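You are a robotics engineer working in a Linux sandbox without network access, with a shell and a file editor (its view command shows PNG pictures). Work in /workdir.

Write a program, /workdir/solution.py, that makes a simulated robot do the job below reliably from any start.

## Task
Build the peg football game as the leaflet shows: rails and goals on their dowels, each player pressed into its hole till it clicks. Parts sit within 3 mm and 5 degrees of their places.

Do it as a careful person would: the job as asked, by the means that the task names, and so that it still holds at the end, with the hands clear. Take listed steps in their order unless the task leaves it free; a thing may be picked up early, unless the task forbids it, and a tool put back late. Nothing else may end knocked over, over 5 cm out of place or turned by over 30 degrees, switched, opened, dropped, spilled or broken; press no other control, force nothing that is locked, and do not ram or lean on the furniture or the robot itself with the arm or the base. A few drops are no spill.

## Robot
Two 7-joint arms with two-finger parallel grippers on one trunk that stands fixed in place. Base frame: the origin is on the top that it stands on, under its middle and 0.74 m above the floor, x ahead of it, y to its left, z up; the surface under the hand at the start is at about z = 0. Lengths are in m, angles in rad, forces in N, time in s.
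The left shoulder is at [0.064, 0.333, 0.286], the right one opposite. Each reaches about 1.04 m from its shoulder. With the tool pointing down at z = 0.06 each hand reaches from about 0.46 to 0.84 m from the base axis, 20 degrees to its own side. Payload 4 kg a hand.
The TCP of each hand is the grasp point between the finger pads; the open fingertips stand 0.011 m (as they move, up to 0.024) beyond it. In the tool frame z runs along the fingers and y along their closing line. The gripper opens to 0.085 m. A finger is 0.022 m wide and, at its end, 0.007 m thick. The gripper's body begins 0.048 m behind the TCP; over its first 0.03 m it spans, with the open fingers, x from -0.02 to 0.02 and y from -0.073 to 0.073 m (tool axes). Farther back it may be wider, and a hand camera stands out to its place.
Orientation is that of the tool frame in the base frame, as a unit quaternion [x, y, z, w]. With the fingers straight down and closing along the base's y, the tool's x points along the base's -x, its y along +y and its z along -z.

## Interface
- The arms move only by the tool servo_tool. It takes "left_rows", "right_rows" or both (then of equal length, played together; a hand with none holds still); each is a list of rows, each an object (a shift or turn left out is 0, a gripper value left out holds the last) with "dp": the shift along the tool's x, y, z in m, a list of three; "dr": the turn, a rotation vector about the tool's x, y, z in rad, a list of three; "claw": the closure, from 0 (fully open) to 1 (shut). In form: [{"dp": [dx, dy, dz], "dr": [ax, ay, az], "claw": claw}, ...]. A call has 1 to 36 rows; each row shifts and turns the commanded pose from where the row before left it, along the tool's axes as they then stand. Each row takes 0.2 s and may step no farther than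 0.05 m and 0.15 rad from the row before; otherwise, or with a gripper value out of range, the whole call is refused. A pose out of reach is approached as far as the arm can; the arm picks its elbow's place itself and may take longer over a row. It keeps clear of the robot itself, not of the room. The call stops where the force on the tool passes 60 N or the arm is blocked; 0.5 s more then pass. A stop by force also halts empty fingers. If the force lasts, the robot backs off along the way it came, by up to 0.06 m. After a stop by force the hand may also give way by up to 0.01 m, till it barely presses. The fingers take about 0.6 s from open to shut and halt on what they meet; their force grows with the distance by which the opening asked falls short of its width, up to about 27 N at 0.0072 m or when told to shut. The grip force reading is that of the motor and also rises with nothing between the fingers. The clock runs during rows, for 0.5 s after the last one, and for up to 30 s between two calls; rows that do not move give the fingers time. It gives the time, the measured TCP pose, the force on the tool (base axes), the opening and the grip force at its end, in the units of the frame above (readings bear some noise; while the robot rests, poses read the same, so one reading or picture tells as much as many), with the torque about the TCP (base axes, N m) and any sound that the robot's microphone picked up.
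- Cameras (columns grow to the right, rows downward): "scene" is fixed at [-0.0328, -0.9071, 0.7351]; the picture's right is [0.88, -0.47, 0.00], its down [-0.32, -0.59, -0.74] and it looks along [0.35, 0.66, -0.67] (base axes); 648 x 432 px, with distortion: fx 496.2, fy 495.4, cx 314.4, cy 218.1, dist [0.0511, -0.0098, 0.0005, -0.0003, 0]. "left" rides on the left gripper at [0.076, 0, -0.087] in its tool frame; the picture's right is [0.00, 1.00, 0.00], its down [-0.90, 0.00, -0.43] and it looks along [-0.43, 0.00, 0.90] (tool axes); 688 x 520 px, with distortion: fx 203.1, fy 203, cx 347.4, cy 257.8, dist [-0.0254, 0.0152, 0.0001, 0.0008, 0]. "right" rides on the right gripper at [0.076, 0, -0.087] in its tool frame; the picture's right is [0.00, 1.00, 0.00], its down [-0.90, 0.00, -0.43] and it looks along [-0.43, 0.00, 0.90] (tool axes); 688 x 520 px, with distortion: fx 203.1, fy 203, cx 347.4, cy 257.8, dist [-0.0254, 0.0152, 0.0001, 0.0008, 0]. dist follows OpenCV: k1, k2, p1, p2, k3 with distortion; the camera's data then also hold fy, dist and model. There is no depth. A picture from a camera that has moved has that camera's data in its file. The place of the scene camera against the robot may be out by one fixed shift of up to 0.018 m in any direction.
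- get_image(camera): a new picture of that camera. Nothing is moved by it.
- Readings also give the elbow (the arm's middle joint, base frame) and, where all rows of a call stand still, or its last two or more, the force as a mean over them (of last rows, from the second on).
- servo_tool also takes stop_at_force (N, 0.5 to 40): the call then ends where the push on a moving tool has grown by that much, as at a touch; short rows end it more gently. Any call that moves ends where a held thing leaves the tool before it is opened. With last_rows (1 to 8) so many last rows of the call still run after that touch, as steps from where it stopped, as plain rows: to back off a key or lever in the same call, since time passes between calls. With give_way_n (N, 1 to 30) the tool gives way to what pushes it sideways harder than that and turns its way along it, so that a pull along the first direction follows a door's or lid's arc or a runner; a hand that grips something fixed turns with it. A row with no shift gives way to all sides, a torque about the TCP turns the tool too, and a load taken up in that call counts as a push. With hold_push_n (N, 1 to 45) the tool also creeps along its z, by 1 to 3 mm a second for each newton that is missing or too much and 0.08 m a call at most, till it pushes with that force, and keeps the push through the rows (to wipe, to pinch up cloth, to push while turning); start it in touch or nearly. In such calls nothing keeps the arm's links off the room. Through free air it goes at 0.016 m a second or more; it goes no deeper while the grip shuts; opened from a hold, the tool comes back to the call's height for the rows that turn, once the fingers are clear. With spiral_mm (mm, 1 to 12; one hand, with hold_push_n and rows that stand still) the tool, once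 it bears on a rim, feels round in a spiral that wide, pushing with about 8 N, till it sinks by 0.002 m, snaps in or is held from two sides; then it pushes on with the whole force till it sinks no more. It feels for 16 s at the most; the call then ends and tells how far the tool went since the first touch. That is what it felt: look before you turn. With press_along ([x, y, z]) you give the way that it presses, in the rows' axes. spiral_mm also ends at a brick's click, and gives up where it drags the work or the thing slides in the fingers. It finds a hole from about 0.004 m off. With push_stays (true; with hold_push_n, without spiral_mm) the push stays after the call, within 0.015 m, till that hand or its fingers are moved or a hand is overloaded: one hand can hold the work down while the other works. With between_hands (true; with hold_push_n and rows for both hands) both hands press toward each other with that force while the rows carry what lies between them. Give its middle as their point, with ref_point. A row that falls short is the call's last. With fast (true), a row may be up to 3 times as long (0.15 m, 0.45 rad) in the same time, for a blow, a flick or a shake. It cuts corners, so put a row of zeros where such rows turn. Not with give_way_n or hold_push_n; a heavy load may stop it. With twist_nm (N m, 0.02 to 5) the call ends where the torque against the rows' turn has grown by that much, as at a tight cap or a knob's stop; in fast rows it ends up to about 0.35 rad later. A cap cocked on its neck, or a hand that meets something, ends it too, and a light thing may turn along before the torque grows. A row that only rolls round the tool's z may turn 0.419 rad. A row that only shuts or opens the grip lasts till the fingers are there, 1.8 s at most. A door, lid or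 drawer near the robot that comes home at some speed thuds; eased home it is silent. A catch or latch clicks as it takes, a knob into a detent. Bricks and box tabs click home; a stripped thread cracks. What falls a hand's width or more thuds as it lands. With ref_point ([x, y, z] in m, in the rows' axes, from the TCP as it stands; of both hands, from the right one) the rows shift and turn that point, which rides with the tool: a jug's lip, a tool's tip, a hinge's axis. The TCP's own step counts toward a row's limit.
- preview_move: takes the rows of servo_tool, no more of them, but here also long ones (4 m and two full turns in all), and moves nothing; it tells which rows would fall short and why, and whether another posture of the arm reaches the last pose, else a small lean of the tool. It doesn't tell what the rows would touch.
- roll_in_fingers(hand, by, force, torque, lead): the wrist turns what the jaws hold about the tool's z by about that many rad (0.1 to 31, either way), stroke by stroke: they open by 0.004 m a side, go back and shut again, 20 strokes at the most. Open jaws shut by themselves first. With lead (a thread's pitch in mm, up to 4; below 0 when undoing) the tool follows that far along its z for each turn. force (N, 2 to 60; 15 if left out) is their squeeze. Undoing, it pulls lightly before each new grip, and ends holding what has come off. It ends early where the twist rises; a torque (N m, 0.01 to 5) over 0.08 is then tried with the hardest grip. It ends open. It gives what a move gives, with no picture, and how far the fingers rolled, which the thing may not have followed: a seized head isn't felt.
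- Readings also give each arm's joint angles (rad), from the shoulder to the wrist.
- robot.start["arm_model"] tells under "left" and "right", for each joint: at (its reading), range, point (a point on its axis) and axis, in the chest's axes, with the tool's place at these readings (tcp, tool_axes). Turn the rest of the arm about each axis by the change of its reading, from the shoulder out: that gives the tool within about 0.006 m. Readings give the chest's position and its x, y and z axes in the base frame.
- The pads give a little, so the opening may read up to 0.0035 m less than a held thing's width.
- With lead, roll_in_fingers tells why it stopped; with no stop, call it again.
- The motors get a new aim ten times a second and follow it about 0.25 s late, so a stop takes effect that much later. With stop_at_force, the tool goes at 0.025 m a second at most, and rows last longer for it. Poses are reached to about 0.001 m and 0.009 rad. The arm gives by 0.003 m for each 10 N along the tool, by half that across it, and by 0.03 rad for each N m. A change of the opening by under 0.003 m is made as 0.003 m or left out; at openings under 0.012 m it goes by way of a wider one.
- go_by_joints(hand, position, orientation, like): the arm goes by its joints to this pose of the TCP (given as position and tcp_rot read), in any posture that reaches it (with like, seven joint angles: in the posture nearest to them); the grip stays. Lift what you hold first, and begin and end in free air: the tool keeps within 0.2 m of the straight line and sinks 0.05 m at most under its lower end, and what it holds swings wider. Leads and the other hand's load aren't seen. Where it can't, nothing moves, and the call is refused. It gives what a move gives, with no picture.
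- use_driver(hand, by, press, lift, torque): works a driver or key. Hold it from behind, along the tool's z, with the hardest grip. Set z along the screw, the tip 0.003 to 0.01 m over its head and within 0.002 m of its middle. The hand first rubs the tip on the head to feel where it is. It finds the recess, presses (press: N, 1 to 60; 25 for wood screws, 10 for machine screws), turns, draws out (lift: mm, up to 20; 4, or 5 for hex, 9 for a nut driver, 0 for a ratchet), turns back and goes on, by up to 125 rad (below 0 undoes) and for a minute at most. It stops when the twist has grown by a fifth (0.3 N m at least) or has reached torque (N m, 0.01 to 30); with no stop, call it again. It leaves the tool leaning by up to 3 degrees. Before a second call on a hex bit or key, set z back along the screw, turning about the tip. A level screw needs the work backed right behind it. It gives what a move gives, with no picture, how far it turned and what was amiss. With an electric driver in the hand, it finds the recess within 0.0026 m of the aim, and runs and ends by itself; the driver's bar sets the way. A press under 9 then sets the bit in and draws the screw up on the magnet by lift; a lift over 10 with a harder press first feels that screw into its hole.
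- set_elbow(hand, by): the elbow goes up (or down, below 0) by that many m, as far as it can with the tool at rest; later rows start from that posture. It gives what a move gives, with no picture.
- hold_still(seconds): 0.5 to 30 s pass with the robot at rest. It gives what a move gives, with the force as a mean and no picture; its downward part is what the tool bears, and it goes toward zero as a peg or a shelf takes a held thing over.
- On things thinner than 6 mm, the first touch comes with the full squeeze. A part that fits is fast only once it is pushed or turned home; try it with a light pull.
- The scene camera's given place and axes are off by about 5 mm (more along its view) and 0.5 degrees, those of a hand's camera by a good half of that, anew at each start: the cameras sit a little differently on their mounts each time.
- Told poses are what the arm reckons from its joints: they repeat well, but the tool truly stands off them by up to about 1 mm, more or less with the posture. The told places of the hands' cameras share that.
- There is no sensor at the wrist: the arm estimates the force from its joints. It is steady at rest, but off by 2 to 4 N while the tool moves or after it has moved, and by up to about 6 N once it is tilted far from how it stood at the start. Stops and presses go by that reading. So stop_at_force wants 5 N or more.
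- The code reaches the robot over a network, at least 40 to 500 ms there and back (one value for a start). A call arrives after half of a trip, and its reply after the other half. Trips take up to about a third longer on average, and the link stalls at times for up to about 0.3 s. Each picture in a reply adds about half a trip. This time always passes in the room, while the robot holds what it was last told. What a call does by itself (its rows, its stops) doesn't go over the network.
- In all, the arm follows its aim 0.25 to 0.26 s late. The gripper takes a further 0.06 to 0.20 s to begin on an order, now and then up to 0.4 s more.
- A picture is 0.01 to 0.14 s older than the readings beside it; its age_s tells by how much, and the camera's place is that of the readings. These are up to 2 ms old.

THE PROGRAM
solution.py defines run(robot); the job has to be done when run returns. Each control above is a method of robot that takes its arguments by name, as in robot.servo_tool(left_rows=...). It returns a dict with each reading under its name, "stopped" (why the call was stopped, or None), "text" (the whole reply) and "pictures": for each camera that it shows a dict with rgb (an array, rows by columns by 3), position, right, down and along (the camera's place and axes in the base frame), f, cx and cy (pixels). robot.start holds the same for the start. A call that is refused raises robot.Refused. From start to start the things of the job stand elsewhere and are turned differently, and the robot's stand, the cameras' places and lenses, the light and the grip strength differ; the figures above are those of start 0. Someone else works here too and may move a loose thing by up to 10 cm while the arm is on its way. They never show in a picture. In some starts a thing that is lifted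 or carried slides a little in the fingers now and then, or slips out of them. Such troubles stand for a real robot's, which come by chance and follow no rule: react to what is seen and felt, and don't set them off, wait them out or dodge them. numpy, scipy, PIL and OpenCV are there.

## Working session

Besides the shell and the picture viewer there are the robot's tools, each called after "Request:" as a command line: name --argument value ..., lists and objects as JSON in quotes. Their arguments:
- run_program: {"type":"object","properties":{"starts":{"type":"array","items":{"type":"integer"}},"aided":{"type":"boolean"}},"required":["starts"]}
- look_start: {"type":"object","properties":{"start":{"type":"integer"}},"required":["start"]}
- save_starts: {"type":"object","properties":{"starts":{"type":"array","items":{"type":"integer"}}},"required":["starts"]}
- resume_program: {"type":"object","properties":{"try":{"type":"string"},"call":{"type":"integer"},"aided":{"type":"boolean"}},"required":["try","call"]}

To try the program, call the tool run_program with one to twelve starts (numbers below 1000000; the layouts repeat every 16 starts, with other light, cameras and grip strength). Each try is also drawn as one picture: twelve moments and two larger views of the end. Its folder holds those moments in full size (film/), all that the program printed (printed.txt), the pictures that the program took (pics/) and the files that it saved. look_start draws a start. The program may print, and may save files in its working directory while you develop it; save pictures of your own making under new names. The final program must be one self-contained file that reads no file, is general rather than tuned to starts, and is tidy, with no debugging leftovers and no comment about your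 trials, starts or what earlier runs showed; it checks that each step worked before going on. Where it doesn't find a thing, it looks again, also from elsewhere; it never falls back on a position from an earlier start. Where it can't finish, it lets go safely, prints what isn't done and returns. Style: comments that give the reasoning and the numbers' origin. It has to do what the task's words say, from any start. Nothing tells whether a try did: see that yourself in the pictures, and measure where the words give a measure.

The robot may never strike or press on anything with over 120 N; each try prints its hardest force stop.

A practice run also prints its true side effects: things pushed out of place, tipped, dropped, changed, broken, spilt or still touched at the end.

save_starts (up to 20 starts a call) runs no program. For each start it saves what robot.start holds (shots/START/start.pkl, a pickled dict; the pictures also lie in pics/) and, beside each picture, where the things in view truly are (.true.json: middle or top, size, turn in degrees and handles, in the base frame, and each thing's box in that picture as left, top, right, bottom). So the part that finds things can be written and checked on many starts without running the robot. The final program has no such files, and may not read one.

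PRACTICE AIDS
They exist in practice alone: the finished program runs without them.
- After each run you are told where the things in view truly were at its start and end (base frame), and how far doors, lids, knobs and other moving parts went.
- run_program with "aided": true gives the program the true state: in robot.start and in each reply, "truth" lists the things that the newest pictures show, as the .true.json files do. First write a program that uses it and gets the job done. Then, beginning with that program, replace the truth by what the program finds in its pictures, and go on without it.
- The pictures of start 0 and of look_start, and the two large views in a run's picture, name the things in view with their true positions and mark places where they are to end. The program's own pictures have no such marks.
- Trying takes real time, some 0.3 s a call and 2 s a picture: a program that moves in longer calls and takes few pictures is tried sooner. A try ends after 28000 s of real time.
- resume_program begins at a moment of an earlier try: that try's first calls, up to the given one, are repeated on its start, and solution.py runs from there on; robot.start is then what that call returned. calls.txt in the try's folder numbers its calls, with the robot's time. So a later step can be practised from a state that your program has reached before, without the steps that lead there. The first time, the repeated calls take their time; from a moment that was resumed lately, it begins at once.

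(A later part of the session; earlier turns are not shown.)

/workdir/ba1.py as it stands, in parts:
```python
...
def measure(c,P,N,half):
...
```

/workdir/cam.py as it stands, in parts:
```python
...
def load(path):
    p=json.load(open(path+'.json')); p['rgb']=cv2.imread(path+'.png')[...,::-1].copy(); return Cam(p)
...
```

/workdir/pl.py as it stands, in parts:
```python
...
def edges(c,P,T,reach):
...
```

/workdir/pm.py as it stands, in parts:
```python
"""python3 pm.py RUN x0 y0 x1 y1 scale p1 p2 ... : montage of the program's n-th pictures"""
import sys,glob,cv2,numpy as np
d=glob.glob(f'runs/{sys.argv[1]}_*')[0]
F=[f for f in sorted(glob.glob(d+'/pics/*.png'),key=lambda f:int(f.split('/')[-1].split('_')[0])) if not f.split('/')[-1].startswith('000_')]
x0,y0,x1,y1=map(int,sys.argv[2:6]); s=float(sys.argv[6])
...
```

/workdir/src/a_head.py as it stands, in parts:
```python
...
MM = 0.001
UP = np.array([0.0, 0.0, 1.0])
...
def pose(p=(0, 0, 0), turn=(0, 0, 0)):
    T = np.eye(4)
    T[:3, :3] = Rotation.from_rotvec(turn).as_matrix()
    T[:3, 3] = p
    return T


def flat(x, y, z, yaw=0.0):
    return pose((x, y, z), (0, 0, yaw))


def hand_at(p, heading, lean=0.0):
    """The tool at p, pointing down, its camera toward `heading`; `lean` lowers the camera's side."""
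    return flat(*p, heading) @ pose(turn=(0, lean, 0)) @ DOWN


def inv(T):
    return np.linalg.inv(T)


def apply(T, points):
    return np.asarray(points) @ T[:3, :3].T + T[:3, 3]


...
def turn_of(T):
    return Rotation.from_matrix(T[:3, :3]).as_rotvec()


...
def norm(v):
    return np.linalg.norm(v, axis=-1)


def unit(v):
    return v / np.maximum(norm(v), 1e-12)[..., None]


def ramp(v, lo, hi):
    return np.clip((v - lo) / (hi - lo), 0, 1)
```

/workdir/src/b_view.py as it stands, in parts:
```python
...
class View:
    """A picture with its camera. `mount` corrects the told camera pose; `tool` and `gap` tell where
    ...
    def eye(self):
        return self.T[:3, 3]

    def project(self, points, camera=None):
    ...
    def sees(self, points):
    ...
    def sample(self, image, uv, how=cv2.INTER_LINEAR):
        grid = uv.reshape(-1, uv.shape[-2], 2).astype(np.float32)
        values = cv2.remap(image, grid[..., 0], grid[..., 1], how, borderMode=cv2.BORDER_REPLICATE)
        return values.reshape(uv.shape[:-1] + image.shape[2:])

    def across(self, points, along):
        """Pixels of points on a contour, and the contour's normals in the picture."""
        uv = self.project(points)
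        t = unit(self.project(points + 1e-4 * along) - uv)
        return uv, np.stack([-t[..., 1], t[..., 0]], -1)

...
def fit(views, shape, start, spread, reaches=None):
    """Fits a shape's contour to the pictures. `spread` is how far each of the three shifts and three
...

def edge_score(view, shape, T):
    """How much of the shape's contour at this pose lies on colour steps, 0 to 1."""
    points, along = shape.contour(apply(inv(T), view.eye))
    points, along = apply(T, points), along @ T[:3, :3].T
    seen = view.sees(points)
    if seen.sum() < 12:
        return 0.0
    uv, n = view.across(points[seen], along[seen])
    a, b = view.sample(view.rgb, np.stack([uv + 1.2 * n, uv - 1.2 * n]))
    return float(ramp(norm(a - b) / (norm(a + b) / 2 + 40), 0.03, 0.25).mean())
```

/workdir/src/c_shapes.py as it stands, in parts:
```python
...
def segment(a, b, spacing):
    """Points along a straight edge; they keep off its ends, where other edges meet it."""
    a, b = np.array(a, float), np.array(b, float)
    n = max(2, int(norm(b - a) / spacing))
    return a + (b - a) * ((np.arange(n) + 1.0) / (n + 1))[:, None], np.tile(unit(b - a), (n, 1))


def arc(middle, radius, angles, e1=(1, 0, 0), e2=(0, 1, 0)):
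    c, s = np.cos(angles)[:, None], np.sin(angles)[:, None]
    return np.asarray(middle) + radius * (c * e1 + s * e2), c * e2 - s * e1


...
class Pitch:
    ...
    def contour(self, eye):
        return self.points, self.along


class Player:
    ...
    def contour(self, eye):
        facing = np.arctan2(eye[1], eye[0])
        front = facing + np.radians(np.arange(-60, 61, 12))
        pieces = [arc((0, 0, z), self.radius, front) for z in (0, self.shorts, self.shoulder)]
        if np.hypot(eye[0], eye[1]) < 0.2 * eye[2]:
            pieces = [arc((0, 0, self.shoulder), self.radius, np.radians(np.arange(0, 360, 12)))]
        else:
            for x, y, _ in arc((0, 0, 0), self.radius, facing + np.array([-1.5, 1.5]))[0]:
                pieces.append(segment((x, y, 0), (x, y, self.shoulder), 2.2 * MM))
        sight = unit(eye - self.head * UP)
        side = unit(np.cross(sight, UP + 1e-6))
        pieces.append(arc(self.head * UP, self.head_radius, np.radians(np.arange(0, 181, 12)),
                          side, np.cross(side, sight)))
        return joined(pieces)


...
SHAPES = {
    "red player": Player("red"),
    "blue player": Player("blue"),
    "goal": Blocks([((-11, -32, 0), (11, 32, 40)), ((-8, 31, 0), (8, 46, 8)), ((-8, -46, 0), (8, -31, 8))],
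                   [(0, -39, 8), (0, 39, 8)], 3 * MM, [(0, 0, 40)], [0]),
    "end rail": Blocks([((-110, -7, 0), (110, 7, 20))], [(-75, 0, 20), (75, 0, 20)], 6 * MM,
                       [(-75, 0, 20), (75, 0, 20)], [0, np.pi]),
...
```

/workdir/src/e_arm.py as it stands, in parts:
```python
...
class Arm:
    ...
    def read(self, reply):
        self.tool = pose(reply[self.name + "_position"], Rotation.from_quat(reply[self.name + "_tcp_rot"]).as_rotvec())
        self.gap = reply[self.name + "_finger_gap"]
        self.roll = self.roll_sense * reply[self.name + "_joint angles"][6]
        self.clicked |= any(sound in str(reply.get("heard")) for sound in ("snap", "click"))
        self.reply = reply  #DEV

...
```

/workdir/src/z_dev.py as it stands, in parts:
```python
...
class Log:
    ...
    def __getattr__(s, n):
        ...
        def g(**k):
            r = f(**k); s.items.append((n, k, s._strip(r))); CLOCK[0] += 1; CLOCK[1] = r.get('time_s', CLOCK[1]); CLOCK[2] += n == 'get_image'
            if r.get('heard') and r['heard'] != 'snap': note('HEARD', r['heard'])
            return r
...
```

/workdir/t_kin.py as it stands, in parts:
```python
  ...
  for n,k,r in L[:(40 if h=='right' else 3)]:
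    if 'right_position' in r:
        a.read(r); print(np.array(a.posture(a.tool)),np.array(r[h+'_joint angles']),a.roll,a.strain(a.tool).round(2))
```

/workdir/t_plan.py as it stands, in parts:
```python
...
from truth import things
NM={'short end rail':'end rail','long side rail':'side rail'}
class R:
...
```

View /workdir/v/a.png

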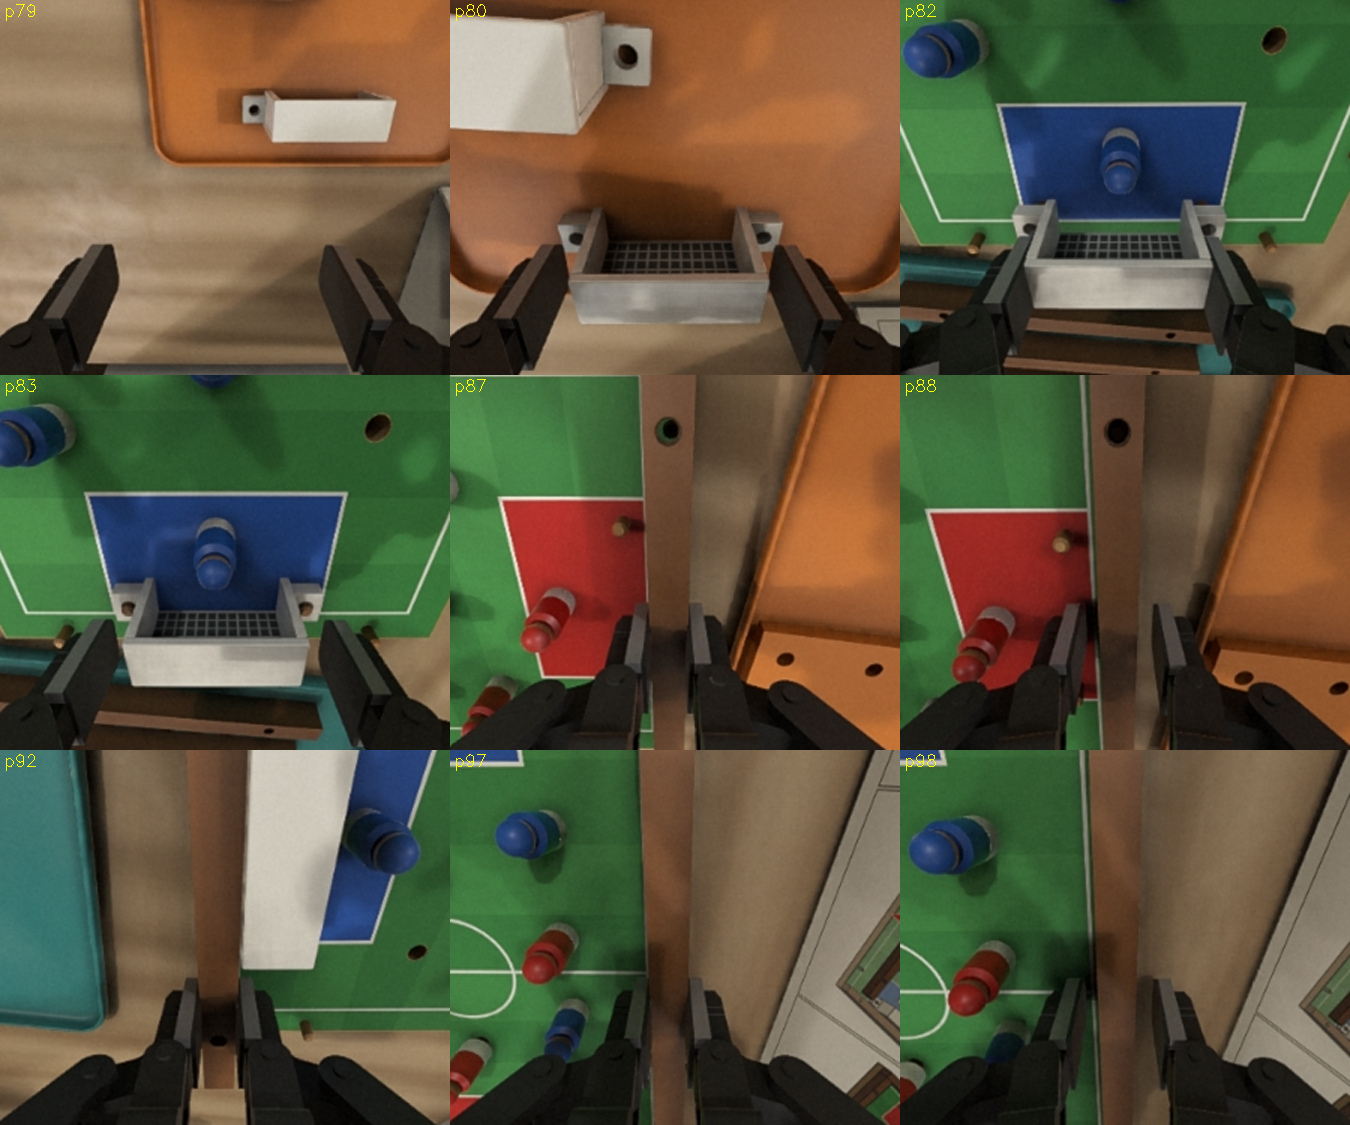

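```bash
cd /workdir && cat > slip.py <<'E'
"""changes of the held thing's true pose in the tool frame"""
import pickle,sys,glob
exec(open('src/a_head.py').read())
np.set_printoptions(suppress=True,precision=1,linewidth=200)
for run in sys.argv[1:]:
  d=glob.glob(f'runs/{run}_*')[0]; L=pickle.load(open(d+'/log.pkl','rb')); print(d)
  for h in ('right','left'):
    prev=None
    for i,(n,k,r) in enumerate(L):
        if n!='servo_tool' or h+'_rows' not in k or 'truth' not in r: continue
        T=pose(r[h+'_position'],Rotation.from_quat(r[h+'_tcp_rot']).as_rotvec())
        shut=r[h+'_grasp_force']>12
        c=[(norm(np.array(t['centre'])-T[:3,3]),t) for t in r['truth'] if 'board' not in t['name']]
        if prev is not None and not 'x' in sys.argv:
            c=[(norm(apply(inv(T),t['centre'])-prev[0]),t) for _,t in c if t['name']==prev[1]]
        if not shut or not c: prev=None; continue
        dist,t=min(c,key=lambda a:a[0])
        if prev is None and (dist>0.09 or r[h+'_finger_gap']<0.005): continue
        p=apply(inv(T),t['centre'])
        if prev is not None and (norm(p-prev[0])>0.002 or abs(t['tilt']-prev[2])>=2):
            print(' ',i,h,t['name'],'moved',(p-prev[0])/MM,'tilt',prev[2],'->',t['tilt'],'z',T[2,3].round(3),'gap',r[h+'_finger_gap'],'rows',len(k[h+'_rows']),[x for x in k if 'rows' not in x],(r['stopped'] or '')[:90],r.get('heard') or '')
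        prev=(p,t['name'],t['tilt']) if r[h+'_finger_gap']>0.005 else None
E
python3 slip.py 007
```

```text
runs/007_start0
  84 right red player moved [-0.9 -0.7 -0.4] tilt 0 -> 2 z 0.053 gap 0.0148 rows 3 ['hold_push_n', 'spiral_mm', 'press_along'] stopped in row 3 (right hand): it sank and bears again, or is held from two sides; the com 
  142 right red player moved [ 0.3 -0.7  0. ] tilt 1 -> 3 z 0.055 gap 0.0148 rows 13 ['stop_at_force'] stopped in row 10 (right hand): the force on the tool changed by as much as was asked; the 
  178 right blue player moved [ 0.2  0.2 16. ] tilt 0 -> 0 z 0.059 gap 0.0148 rows 4 []  
  179 right blue player moved [-223.5  303.7   65.5] tilt 0 -> 0 z 0.123 gap 0.0148 rows 19 []  
  181 right blue player moved [ -0.3  -0.4 -60.1] tilt 0 -> 0 z 0.063 gap 0.0148 rows 4 []  
  184 right blue player moved [-0.5  0.1 -3.1] tilt 0 -> 0 z 0.062 gap 0.0148 rows 1 []  
  185 right blue player moved [-0.7  0.2 -6.2] tilt 0 -> 0 z 0.056 gap 0.0148 rows 12 ['stop_at_force'] stopped in row 8 (right hand): the force on the tool changed by as much as was asked; the  
  186 right blue player moved [ 0.1 -0.  -2.5] tilt 0 -> 0 z 0.053 gap 0.0148 rows 12 ['stop_at_force'] stopped in row 9 (right hand): the force on the tool changed by as much as was asked; the  
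  245 right blue player moved [ 3.5 -0.1 16.1] tilt 0 -> 0 z 0.061 gap 0.0148 rows 4 []  
  246 right blue player moved [119.5  -7.1  40.7] tilt 0 -> 1 z 0.125 gap 0.0148 rows 9 []  
  248 right blue player moved [ -8.4  -1.1 -58.3] tilt 1 -> 1 z 0.066 gap 0.0148 rows 3 []  
  250 right blue player moved [-1.4  0.9 -1.9] tilt 1 -> 0 z 0.064 gap 0.0148 rows 1 []  
  251 right blue player moved [ 0.3 -2.  -1.8] tilt 0 -> 0 z 0.063 gap 0.0148 rows 1 []  
  256 right blue player moved [-0.9  0.1 -5.8] tilt 0 -> 0 z 0.058 gap 0.0148 rows 12 ['stop_at_force'] stopped in row 8 (right hand): the force on the tool changed by as much as was asked; the  
  257 right blue player moved [-0.8 -0.2 -6.3] tilt 0 -> 0 z 0.051 gap 0.0148 rows 12 ['stop_at_force'] stopped in row 10 (right hand): the force on the tool changed by as much as was asked; the snap
  274 right blue player moved [ 1.7  0.2 15.4] tilt 0 -> 0 z 0.06 gap 0.0148 rows 4 []  
  275 right blue player moved [128.7  30.5  41.6] tilt 0 -> 0 z 0.126 gap 0.0148 rows 15 []  
  277 right blue player moved [ -9.   -0.6 -59.2] tilt 0 -> 0 z 0.066 gap 0.0148 rows 3 []  
  279 right blue player moved [ 0.4 -1.3 -5.3] tilt 0 -> 0 z 0.062 gap 0.0148 rows 1 []  
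  283 right blue player moved [ 1. -2. -1.] tilt 0 -> 0 z 0.062 gap 0.0148 rows 1 []  
  285 right blue player moved [-1.5  0.2 -6. ] tilt 0 -> 0 z 0.056 gap 0.0148 rows 12 ['stop_at_force'] stopped in row 8 (right hand): the force on the tool changed by as much as was asked; the  
  286 right blue player moved [-0.3 -0.1 -2.8] tilt 0 -> 0 z 0.053 gap 0.0148 rows 12 ['stop_at_force'] stopped in row 9 (right hand): the force on the tool changed by as much as was asked; the  
  360 right goal moved [ 1.1 -0.5  5.6] tilt 0 -> 1 z 0.124 gap 0.064 rows 15 []  
  449 right long side rail moved [-0.   0.9  2. ] tilt 0 -> 0 z 0.124 gap 0.0141 rows 15 []  
  451 right long side rail moved [-0.5  0.1  0.3] tilt 0 -> 2 z 0.064 gap 0.0141 rows 4 []  
  453 right long side rail moved [ 0.5 -0.4 -0.5] tilt 2 -> 4 z 0.06 gap 0.0141 rows 1 []  
  459 right long side rail moved [0.5 0.8 0.2] tilt 4 -> 2 z 0.055 gap 0.0141 rows 12 ['stop_at_force'] stopped in row 8 (right hand): the force on the tool changed by as much as was asked; the  
  460 right long side rail moved [-0.4 -0.1 -0.7] tilt 2 -> 0 z 0.05 gap 0.0141 rows 12 ['stop_at_force'] stopped in row 12 (right hand): the force on the tool changed by as much as was asked; the 
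  490 right long side rail moved [-0.8  0.1  0.1] tilt 2 -> 0 z 0.051 gap 0.0141 rows 12 ['stop_at_force'] stopped in row 10 (right hand): the force on the tool changed by as much as was asked; the 
```

```bash
cd /workdir && cat > rp.py <<'E'
import glob,pickle,json,sys,re
exec(''.join(open(f).read() for f in sorted(glob.glob('src/[a-z]_*.py'))))
NM={'short end rail':'end rail','long side rail':'side rail'}
class Run:
    def __init__(s,run):
        s.d=d=glob.glob(f'runs/{run}_*')[0]; s.L=L=pickle.load(open(d+'/log.pkl','rb'))
        s.F=[f for f in sorted(glob.glob(d+'/pics/*.png'),key=lambda f:int(f.split('/')[-1].split('_')[0])) if not f.split('/')[-1].startswith('000_')]
        s.mounts=[(int(m[0]),pose(np.array(m[1].split(),float)*MM,np.radians(np.array(m[2].split(),float)))) for m in re.findall(r'\[(\d+) \d+s p\d+\] mount \[(.*?)\] \[(.*?)\]',open(d+'/printed.txt').read())]
        s.P=[]; last=L[0][2]; s.mount={'left':np.eye(4),'right':np.eye(4)}
        for i,(n,k,r) in enumerate(L):
            if 'right_position' in r: last=r
            if n=='get_image': s.P.append((i,k['camera'],r,last))
            for c,M in s.mounts:
                if c==i: s.mount[s.P[-1][1]]=M
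    def view(s,p):
        i,h,r,last=s.P[p-1]; pic=dict(r['pictures'][h]); pic['rgb']=cv2.imread(s.F[p-1])[...,::-1]
        if h=='scene': return View(pic)
        T=pose(last[h+'_position'],Rotation.from_quat(last[h+'_tcp_rot']).as_rotvec())
        return View(pic,s.mount[h],T,last[h+'_finger_gap'])
    def truth(s,p,kind=''):
        return [t for t in s.P[p-1][2].get('truth',[]) if kind in NM.get(t['name'],t['name'])]
def draw(view,shape,T,half=40,scale=5,reach=1.5,at=None,label=''):
    pts,al=shape.contour(apply(inv(T),view.eye)); pts,al=apply(T,pts),al@T[:3,:3].T
    c=np.round(view.project(T[:3,3]+0.015*UP) if at is None else at).astype(int)
    hx,hy=(half,half) if np.isscalar(half) else half
    im=cv2.getRectSubPix(view.rgb,(2*hx+1,2*hy+1),(float(c[0]),float(c[1]))); im=cv2.resize(np.clip(255*(im/255)**0.7,0,255).astype(np.uint8),None,fx=scale,fy=scale,interpolation=cv2.INTER_CUBIC)[...,::-1].copy()
    seen=view.sees(pts)
    if seen.any():
      good,uv,n=shape.measure(view,pts[seen],al[seen],reach); pr=view.project(pts[seen])
      for p,u,g in zip(pr,uv,good):
        ok=g and norm(p-u)<0.9
        cv2.circle(im,tuple(np.round((p-c+(hx,hy)+0.5)*scale-0.5).astype(int).tolist()),1,(0,255,0) if ok else (255,0,255),-1)
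    cv2.putText(im,label,(4,16),0,0.5,(0,255,255),1)
    return im
def sheet(ims,name='v/a.png'):
    n=max(1,min(len(ims),1400//ims[0].shape[1])); ims=list(ims)
    while len(ims)%n: ims.append(ims[0]*0)
    cv2.imwrite(name,np.vstack([np.hstack(ims[k:k+n]) for k in range(0,len(ims),n)]))
E
cat > t1.py <<'E'
from rp import *
R=Run('007'); ims=[]
for p,xy,k in ((5,(315,-588),'red'),(6,(315,-588),'red'),(15,(260,-588),'red'),(22,(205,-432),'red'),(23,(205,-432),'red'),(35,(205,-484),'red'),(43,(205,-484),'red'),(59,(315,-432),'blue'),(60,(315,-432),'blue')):
    v=R.view(p); sh=SHAPES[k+' player']
    f=fit([v],sh,flat(xy[0]*MM,xy[1]*MM,0.0155),(.002,.002,0,0,0,0))
    print(p,f.T[:3,3]/MM,f.share); ims.append(draw(v,sh,f.T,half=28,scale=8,label=str(p)))
sheet(ims)
E
python3 t1.py
```

```text
5 [ 314.64 -587.94   15.5 ] 0.6739130434782609
6 [ 314.02 -587.54   15.5 ] 0.9402985074626866
15 [ 259.52 -587.82   15.5 ] 0.6956521739130435
22 [ 204.17 -429.56   15.5 ] 0.6716417910447762
23 [ 203.9  -431.86   15.5 ] 0.9402985074626866
35 [ 203.74 -483.42   15.5 ] 0.6716417910447762
43 [ 204.01 -483.57   15.5 ] 0.8955223880597015
59 [ 314.26 -432.1    15.5 ] 0.9104477611940298
60 [ 313.98 -431.92   15.5 ] 0.8955223880597015
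```

View /workdir/v/a.png

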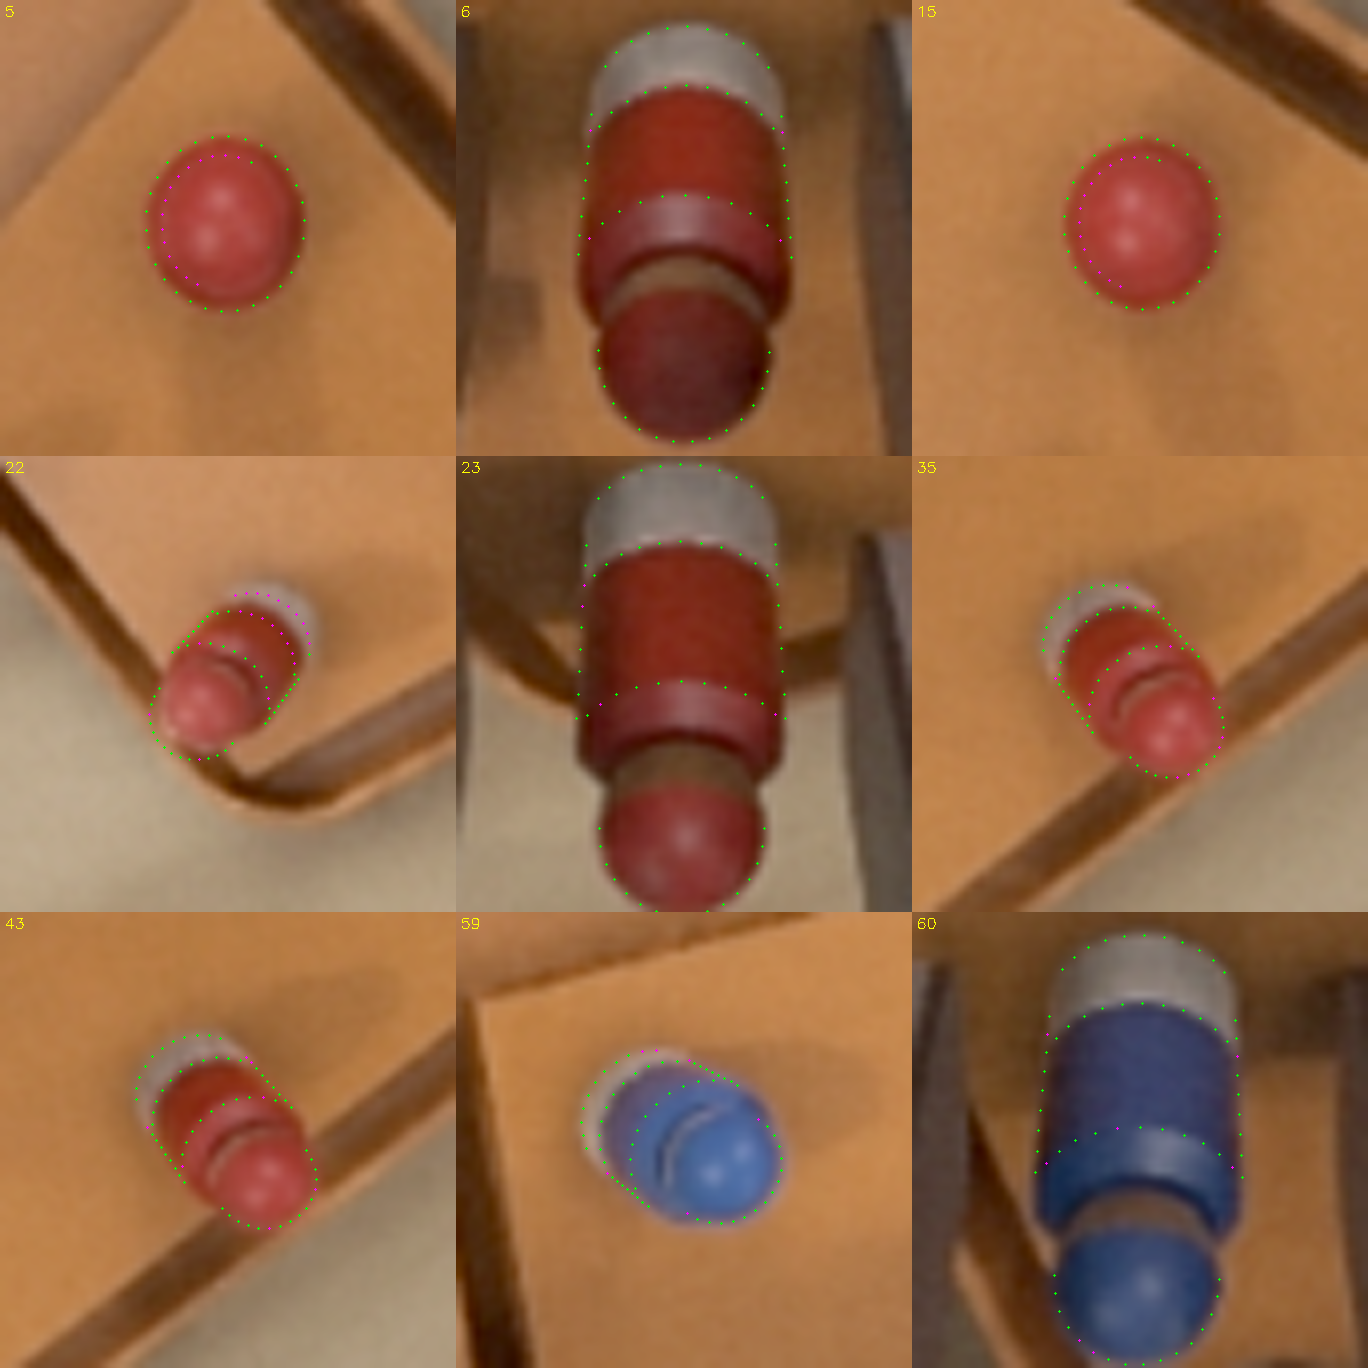

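```bash
cd /workdir && python3 - <<'E'
p='src/b_view.py'; s=open(p).read()
a=s.index('def edge_score(')
s=s[:a]+'''def edge_scores(view, shape, poses):
    """For poses near each other, how much of the shape's contour lies on colour steps, 0 to 1."""
    middle = poses[len(poses) // 2]
    points, along = shape.contour(apply(inv(middle), view.eye))
    seen = view.sees(apply(middle, points))
    if seen.sum() < 12:
        return np.zeros(len(poses))
    turns = poses[:, :3, :3].transpose(0, 2, 1)
    uv, n = view.across(points[seen] @ turns + poses[:, None, :3, 3], along[seen] @ turns)
    a, b = view.sample(view.rgb, uv + n), view.sample(view.rgb, uv - n)
    return np.sqrt(ramp(norm(a - b) / (norm(a + b) / 2 + 40), 0.02, 0.4)).mean(1)


def seek(view, shape, poses, spread, tries=4):
    """The best of the fits that start from the most promising of many poses. A fit alone may lock
    on to the wrong one of two parallel edges."""
    poses = np.array(poses)
    fits = [fit([view], shape, poses[i], spread, (2.0, 1.5)) for i in np.argsort(-edge_scores(view, shape, poses))[:tries]]
    return max(fits, key=lambda f: f.share)


def steps(low, high, step):
    return np.arange(low, high + step / 2, step)
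'''
open(p,'w').write(s)
p='src/c_shapes.py'; s=open(p).read()
a=s.index('        facing = np.arctan2(eye[1], eye[0])'); b=s.index('        sight = unit(eye')
s=s[:a]+'''        if np.hypot(eye[0], eye[1]) < 0.2 * eye[2]:
            return arc((0, 0, self.shoulder), self.radius, np.radians(np.arange(0, 360, 10)))
        facing = np.arctan2(eye[1], eye[0])
        front = facing + np.radians(np.arange(-60, 61, 12))
        pieces = [arc((0, 0, z), self.radius, front) for z in (0, self.shorts, self.shoulder)]
        for x, y, _ in arc((0, 0, 0), self.radius, facing + np.array([-1.5, 1.5]))[0]:
            pieces.append(segment((x, y, 0), (x, y, self.shoulder), 2.2 * MM))
'''+s[b:]
open(p,'w').write(s)
E
cat > t1.py <<'E'
from rp import *
import time
R=Run('007'); ims=[]
for p,xy,k in ((5,(315,-588),'red'),(6,(315,-588),'red'),(15,(260,-588),'red'),(22,(205,-432),'red'),(23,(205,-432),'red'),(35,(205,-484),'red'),(43,(205,-484),'red'),(59,(315,-432),'blue'),(60,(315,-432),'blue')):
    v=R.view(p); sh=SHAPES[k+' player']; t=time.time()
    f=seek(v,sh,[flat((xy[0]+x+2.5)*MM,(xy[1]+y-1.5)*MM,0.0155) for x in steps(-7,7,1) for y in steps(-7,7,1)],(.002,.002,0,0,0,0))
    print(p,f.T[:3,3]/MM,f.share,time.time()-t)
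# in hand
for ps,kind,held0,lean in (((80,81,82),'goal',(4.12,0,32.6),8),((85,86,87),'end rail',(-0.29,0,25.97),0),((90,91,92),'end rail',(63.45,0,19.87),8),((95,96,97),'side rail',(0,0,27.02),0),((100,101,102),'side rail',(5.11,0,28.81),22)):
  for p in ps:
    v=R.view(p); sh=SHAPES[kind]
    held=pose(np.array(held0)*MM)@pose(turn=turn_of(inv(hand_at((0,0,0),np.pi*(kind=='goal'),np.radians(lean)))))
    T=v.tool@held; piv=pose(apply(inv(T),v.tool[:3,3]+v.tool[:3,2]*0.012)); t=time.time()
    P=[T@piv@pose((0,0,-dz*MM),(0,np.radians(a),0))@inv(piv) for dz in steps(-2,12,1) for a in steps(-10,10,1)]
    f=seek(v,sh,P,(2*MM,0.4*MM,3*MM,0.005,0.05,0.005),6)
    c=inv(T@piv)@f.T@piv
    print(p,kind,c[:3,3]/MM,np.degrees(turn_of(c)),round(f.share,2),f.count,round(time.time()-t,2))
    if p!=ps[0]: ims.append(draw(v,sh,f.T,half=(70,170),scale=2,at=(347,190),label=str(p)))
sheet(ims)
E
python3 t1.py
```

```text
5 [ 314.55 -587.93   15.5 ] 1.0 0.01966071128845215
6 [ 314.01 -587.53   15.5 ] 0.9402985074626866 0.023806333541870117
15 [ 259.4 -587.8   15.5] 1.0 0.019292593002319336
22 [ 204.62 -431.38   15.5 ] 0.7910447761194029 0.02332329750061035
23 [ 203.89 -431.86   15.5 ] 0.9402985074626866 0.023316144943237305
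35 [ 203.99 -483.54   15.5 ] 0.8507462686567164 0.022943735122680664
43 [ 203.97 -483.55   15.5 ] 0.8955223880597015 0.02253437042236328
59 [ 314.22 -432.07   15.5 ] 0.9253731343283582 0.02325296401977539
60 [ 313.96 -431.91   15.5 ] 0.9104477611940298 0.02303600311279297
80 goal [-0.63  0.61  1.43] [-0.13 -0.91  0.15] 0.95 122 0.04
81 goal [ 0.4  -0.1  -4.62] [ 0.06 -0.87 -0.08] 0.96 86 0.04
82 goal [ 0.4  -0.   -4.75] [ 0.05 -0.87 -0.04] 0.92 83 0.04
85 end rail [-0.51  0.36  2.35] [-0.06 -0.14 -0.31] 0.94 67 0.04
86 end rail [-0.69  0.02 -4.16] [-0.   -1.76 -0.  ] 0.81 47 0.03
87 end rail [-0.16  0.06 -0.19] [-0.01 -3.35 -0.05] 0.74 39 0.03
90 end rail [ 0.17  0.65 -1.34] [-0.09  7.59 -0.16] 0.58 44 0.03
91 end rail [ 0.55 -0.39  0.72] [ 0.05 -4.02  0.07] 0.64 35 0.03
92 end rail [ 0.64 -0.14  1.24] [ 0.05 -0.49 -0.15] 0.86 48 0.03
95 side rail [0.08 0.29 2.12] [-0.05  0.21 -0.27] 1.0 68 0.03
96 side rail [0.01 0.01 0.25] [-0.    0.54  0.02] 0.88 43 0.03
97 side rail [-0.68 -0.11  2.52] [ 0.02 -0.23 -0.15] 0.81 39 0.03
100 side rail [ 0.85  0.59 -0.53] [-0.1  -0.12 -0.13] 0.96 108 0.04
101 side rail [ 0.34  0.   -0.99] [-0.   -0.18 -0.16] 0.91 88 0.04
102 side rail [ 0.26 -0.38 -0.8 ] [ 0.06 -1.46 -0.16] 0.91 89 0.04
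```

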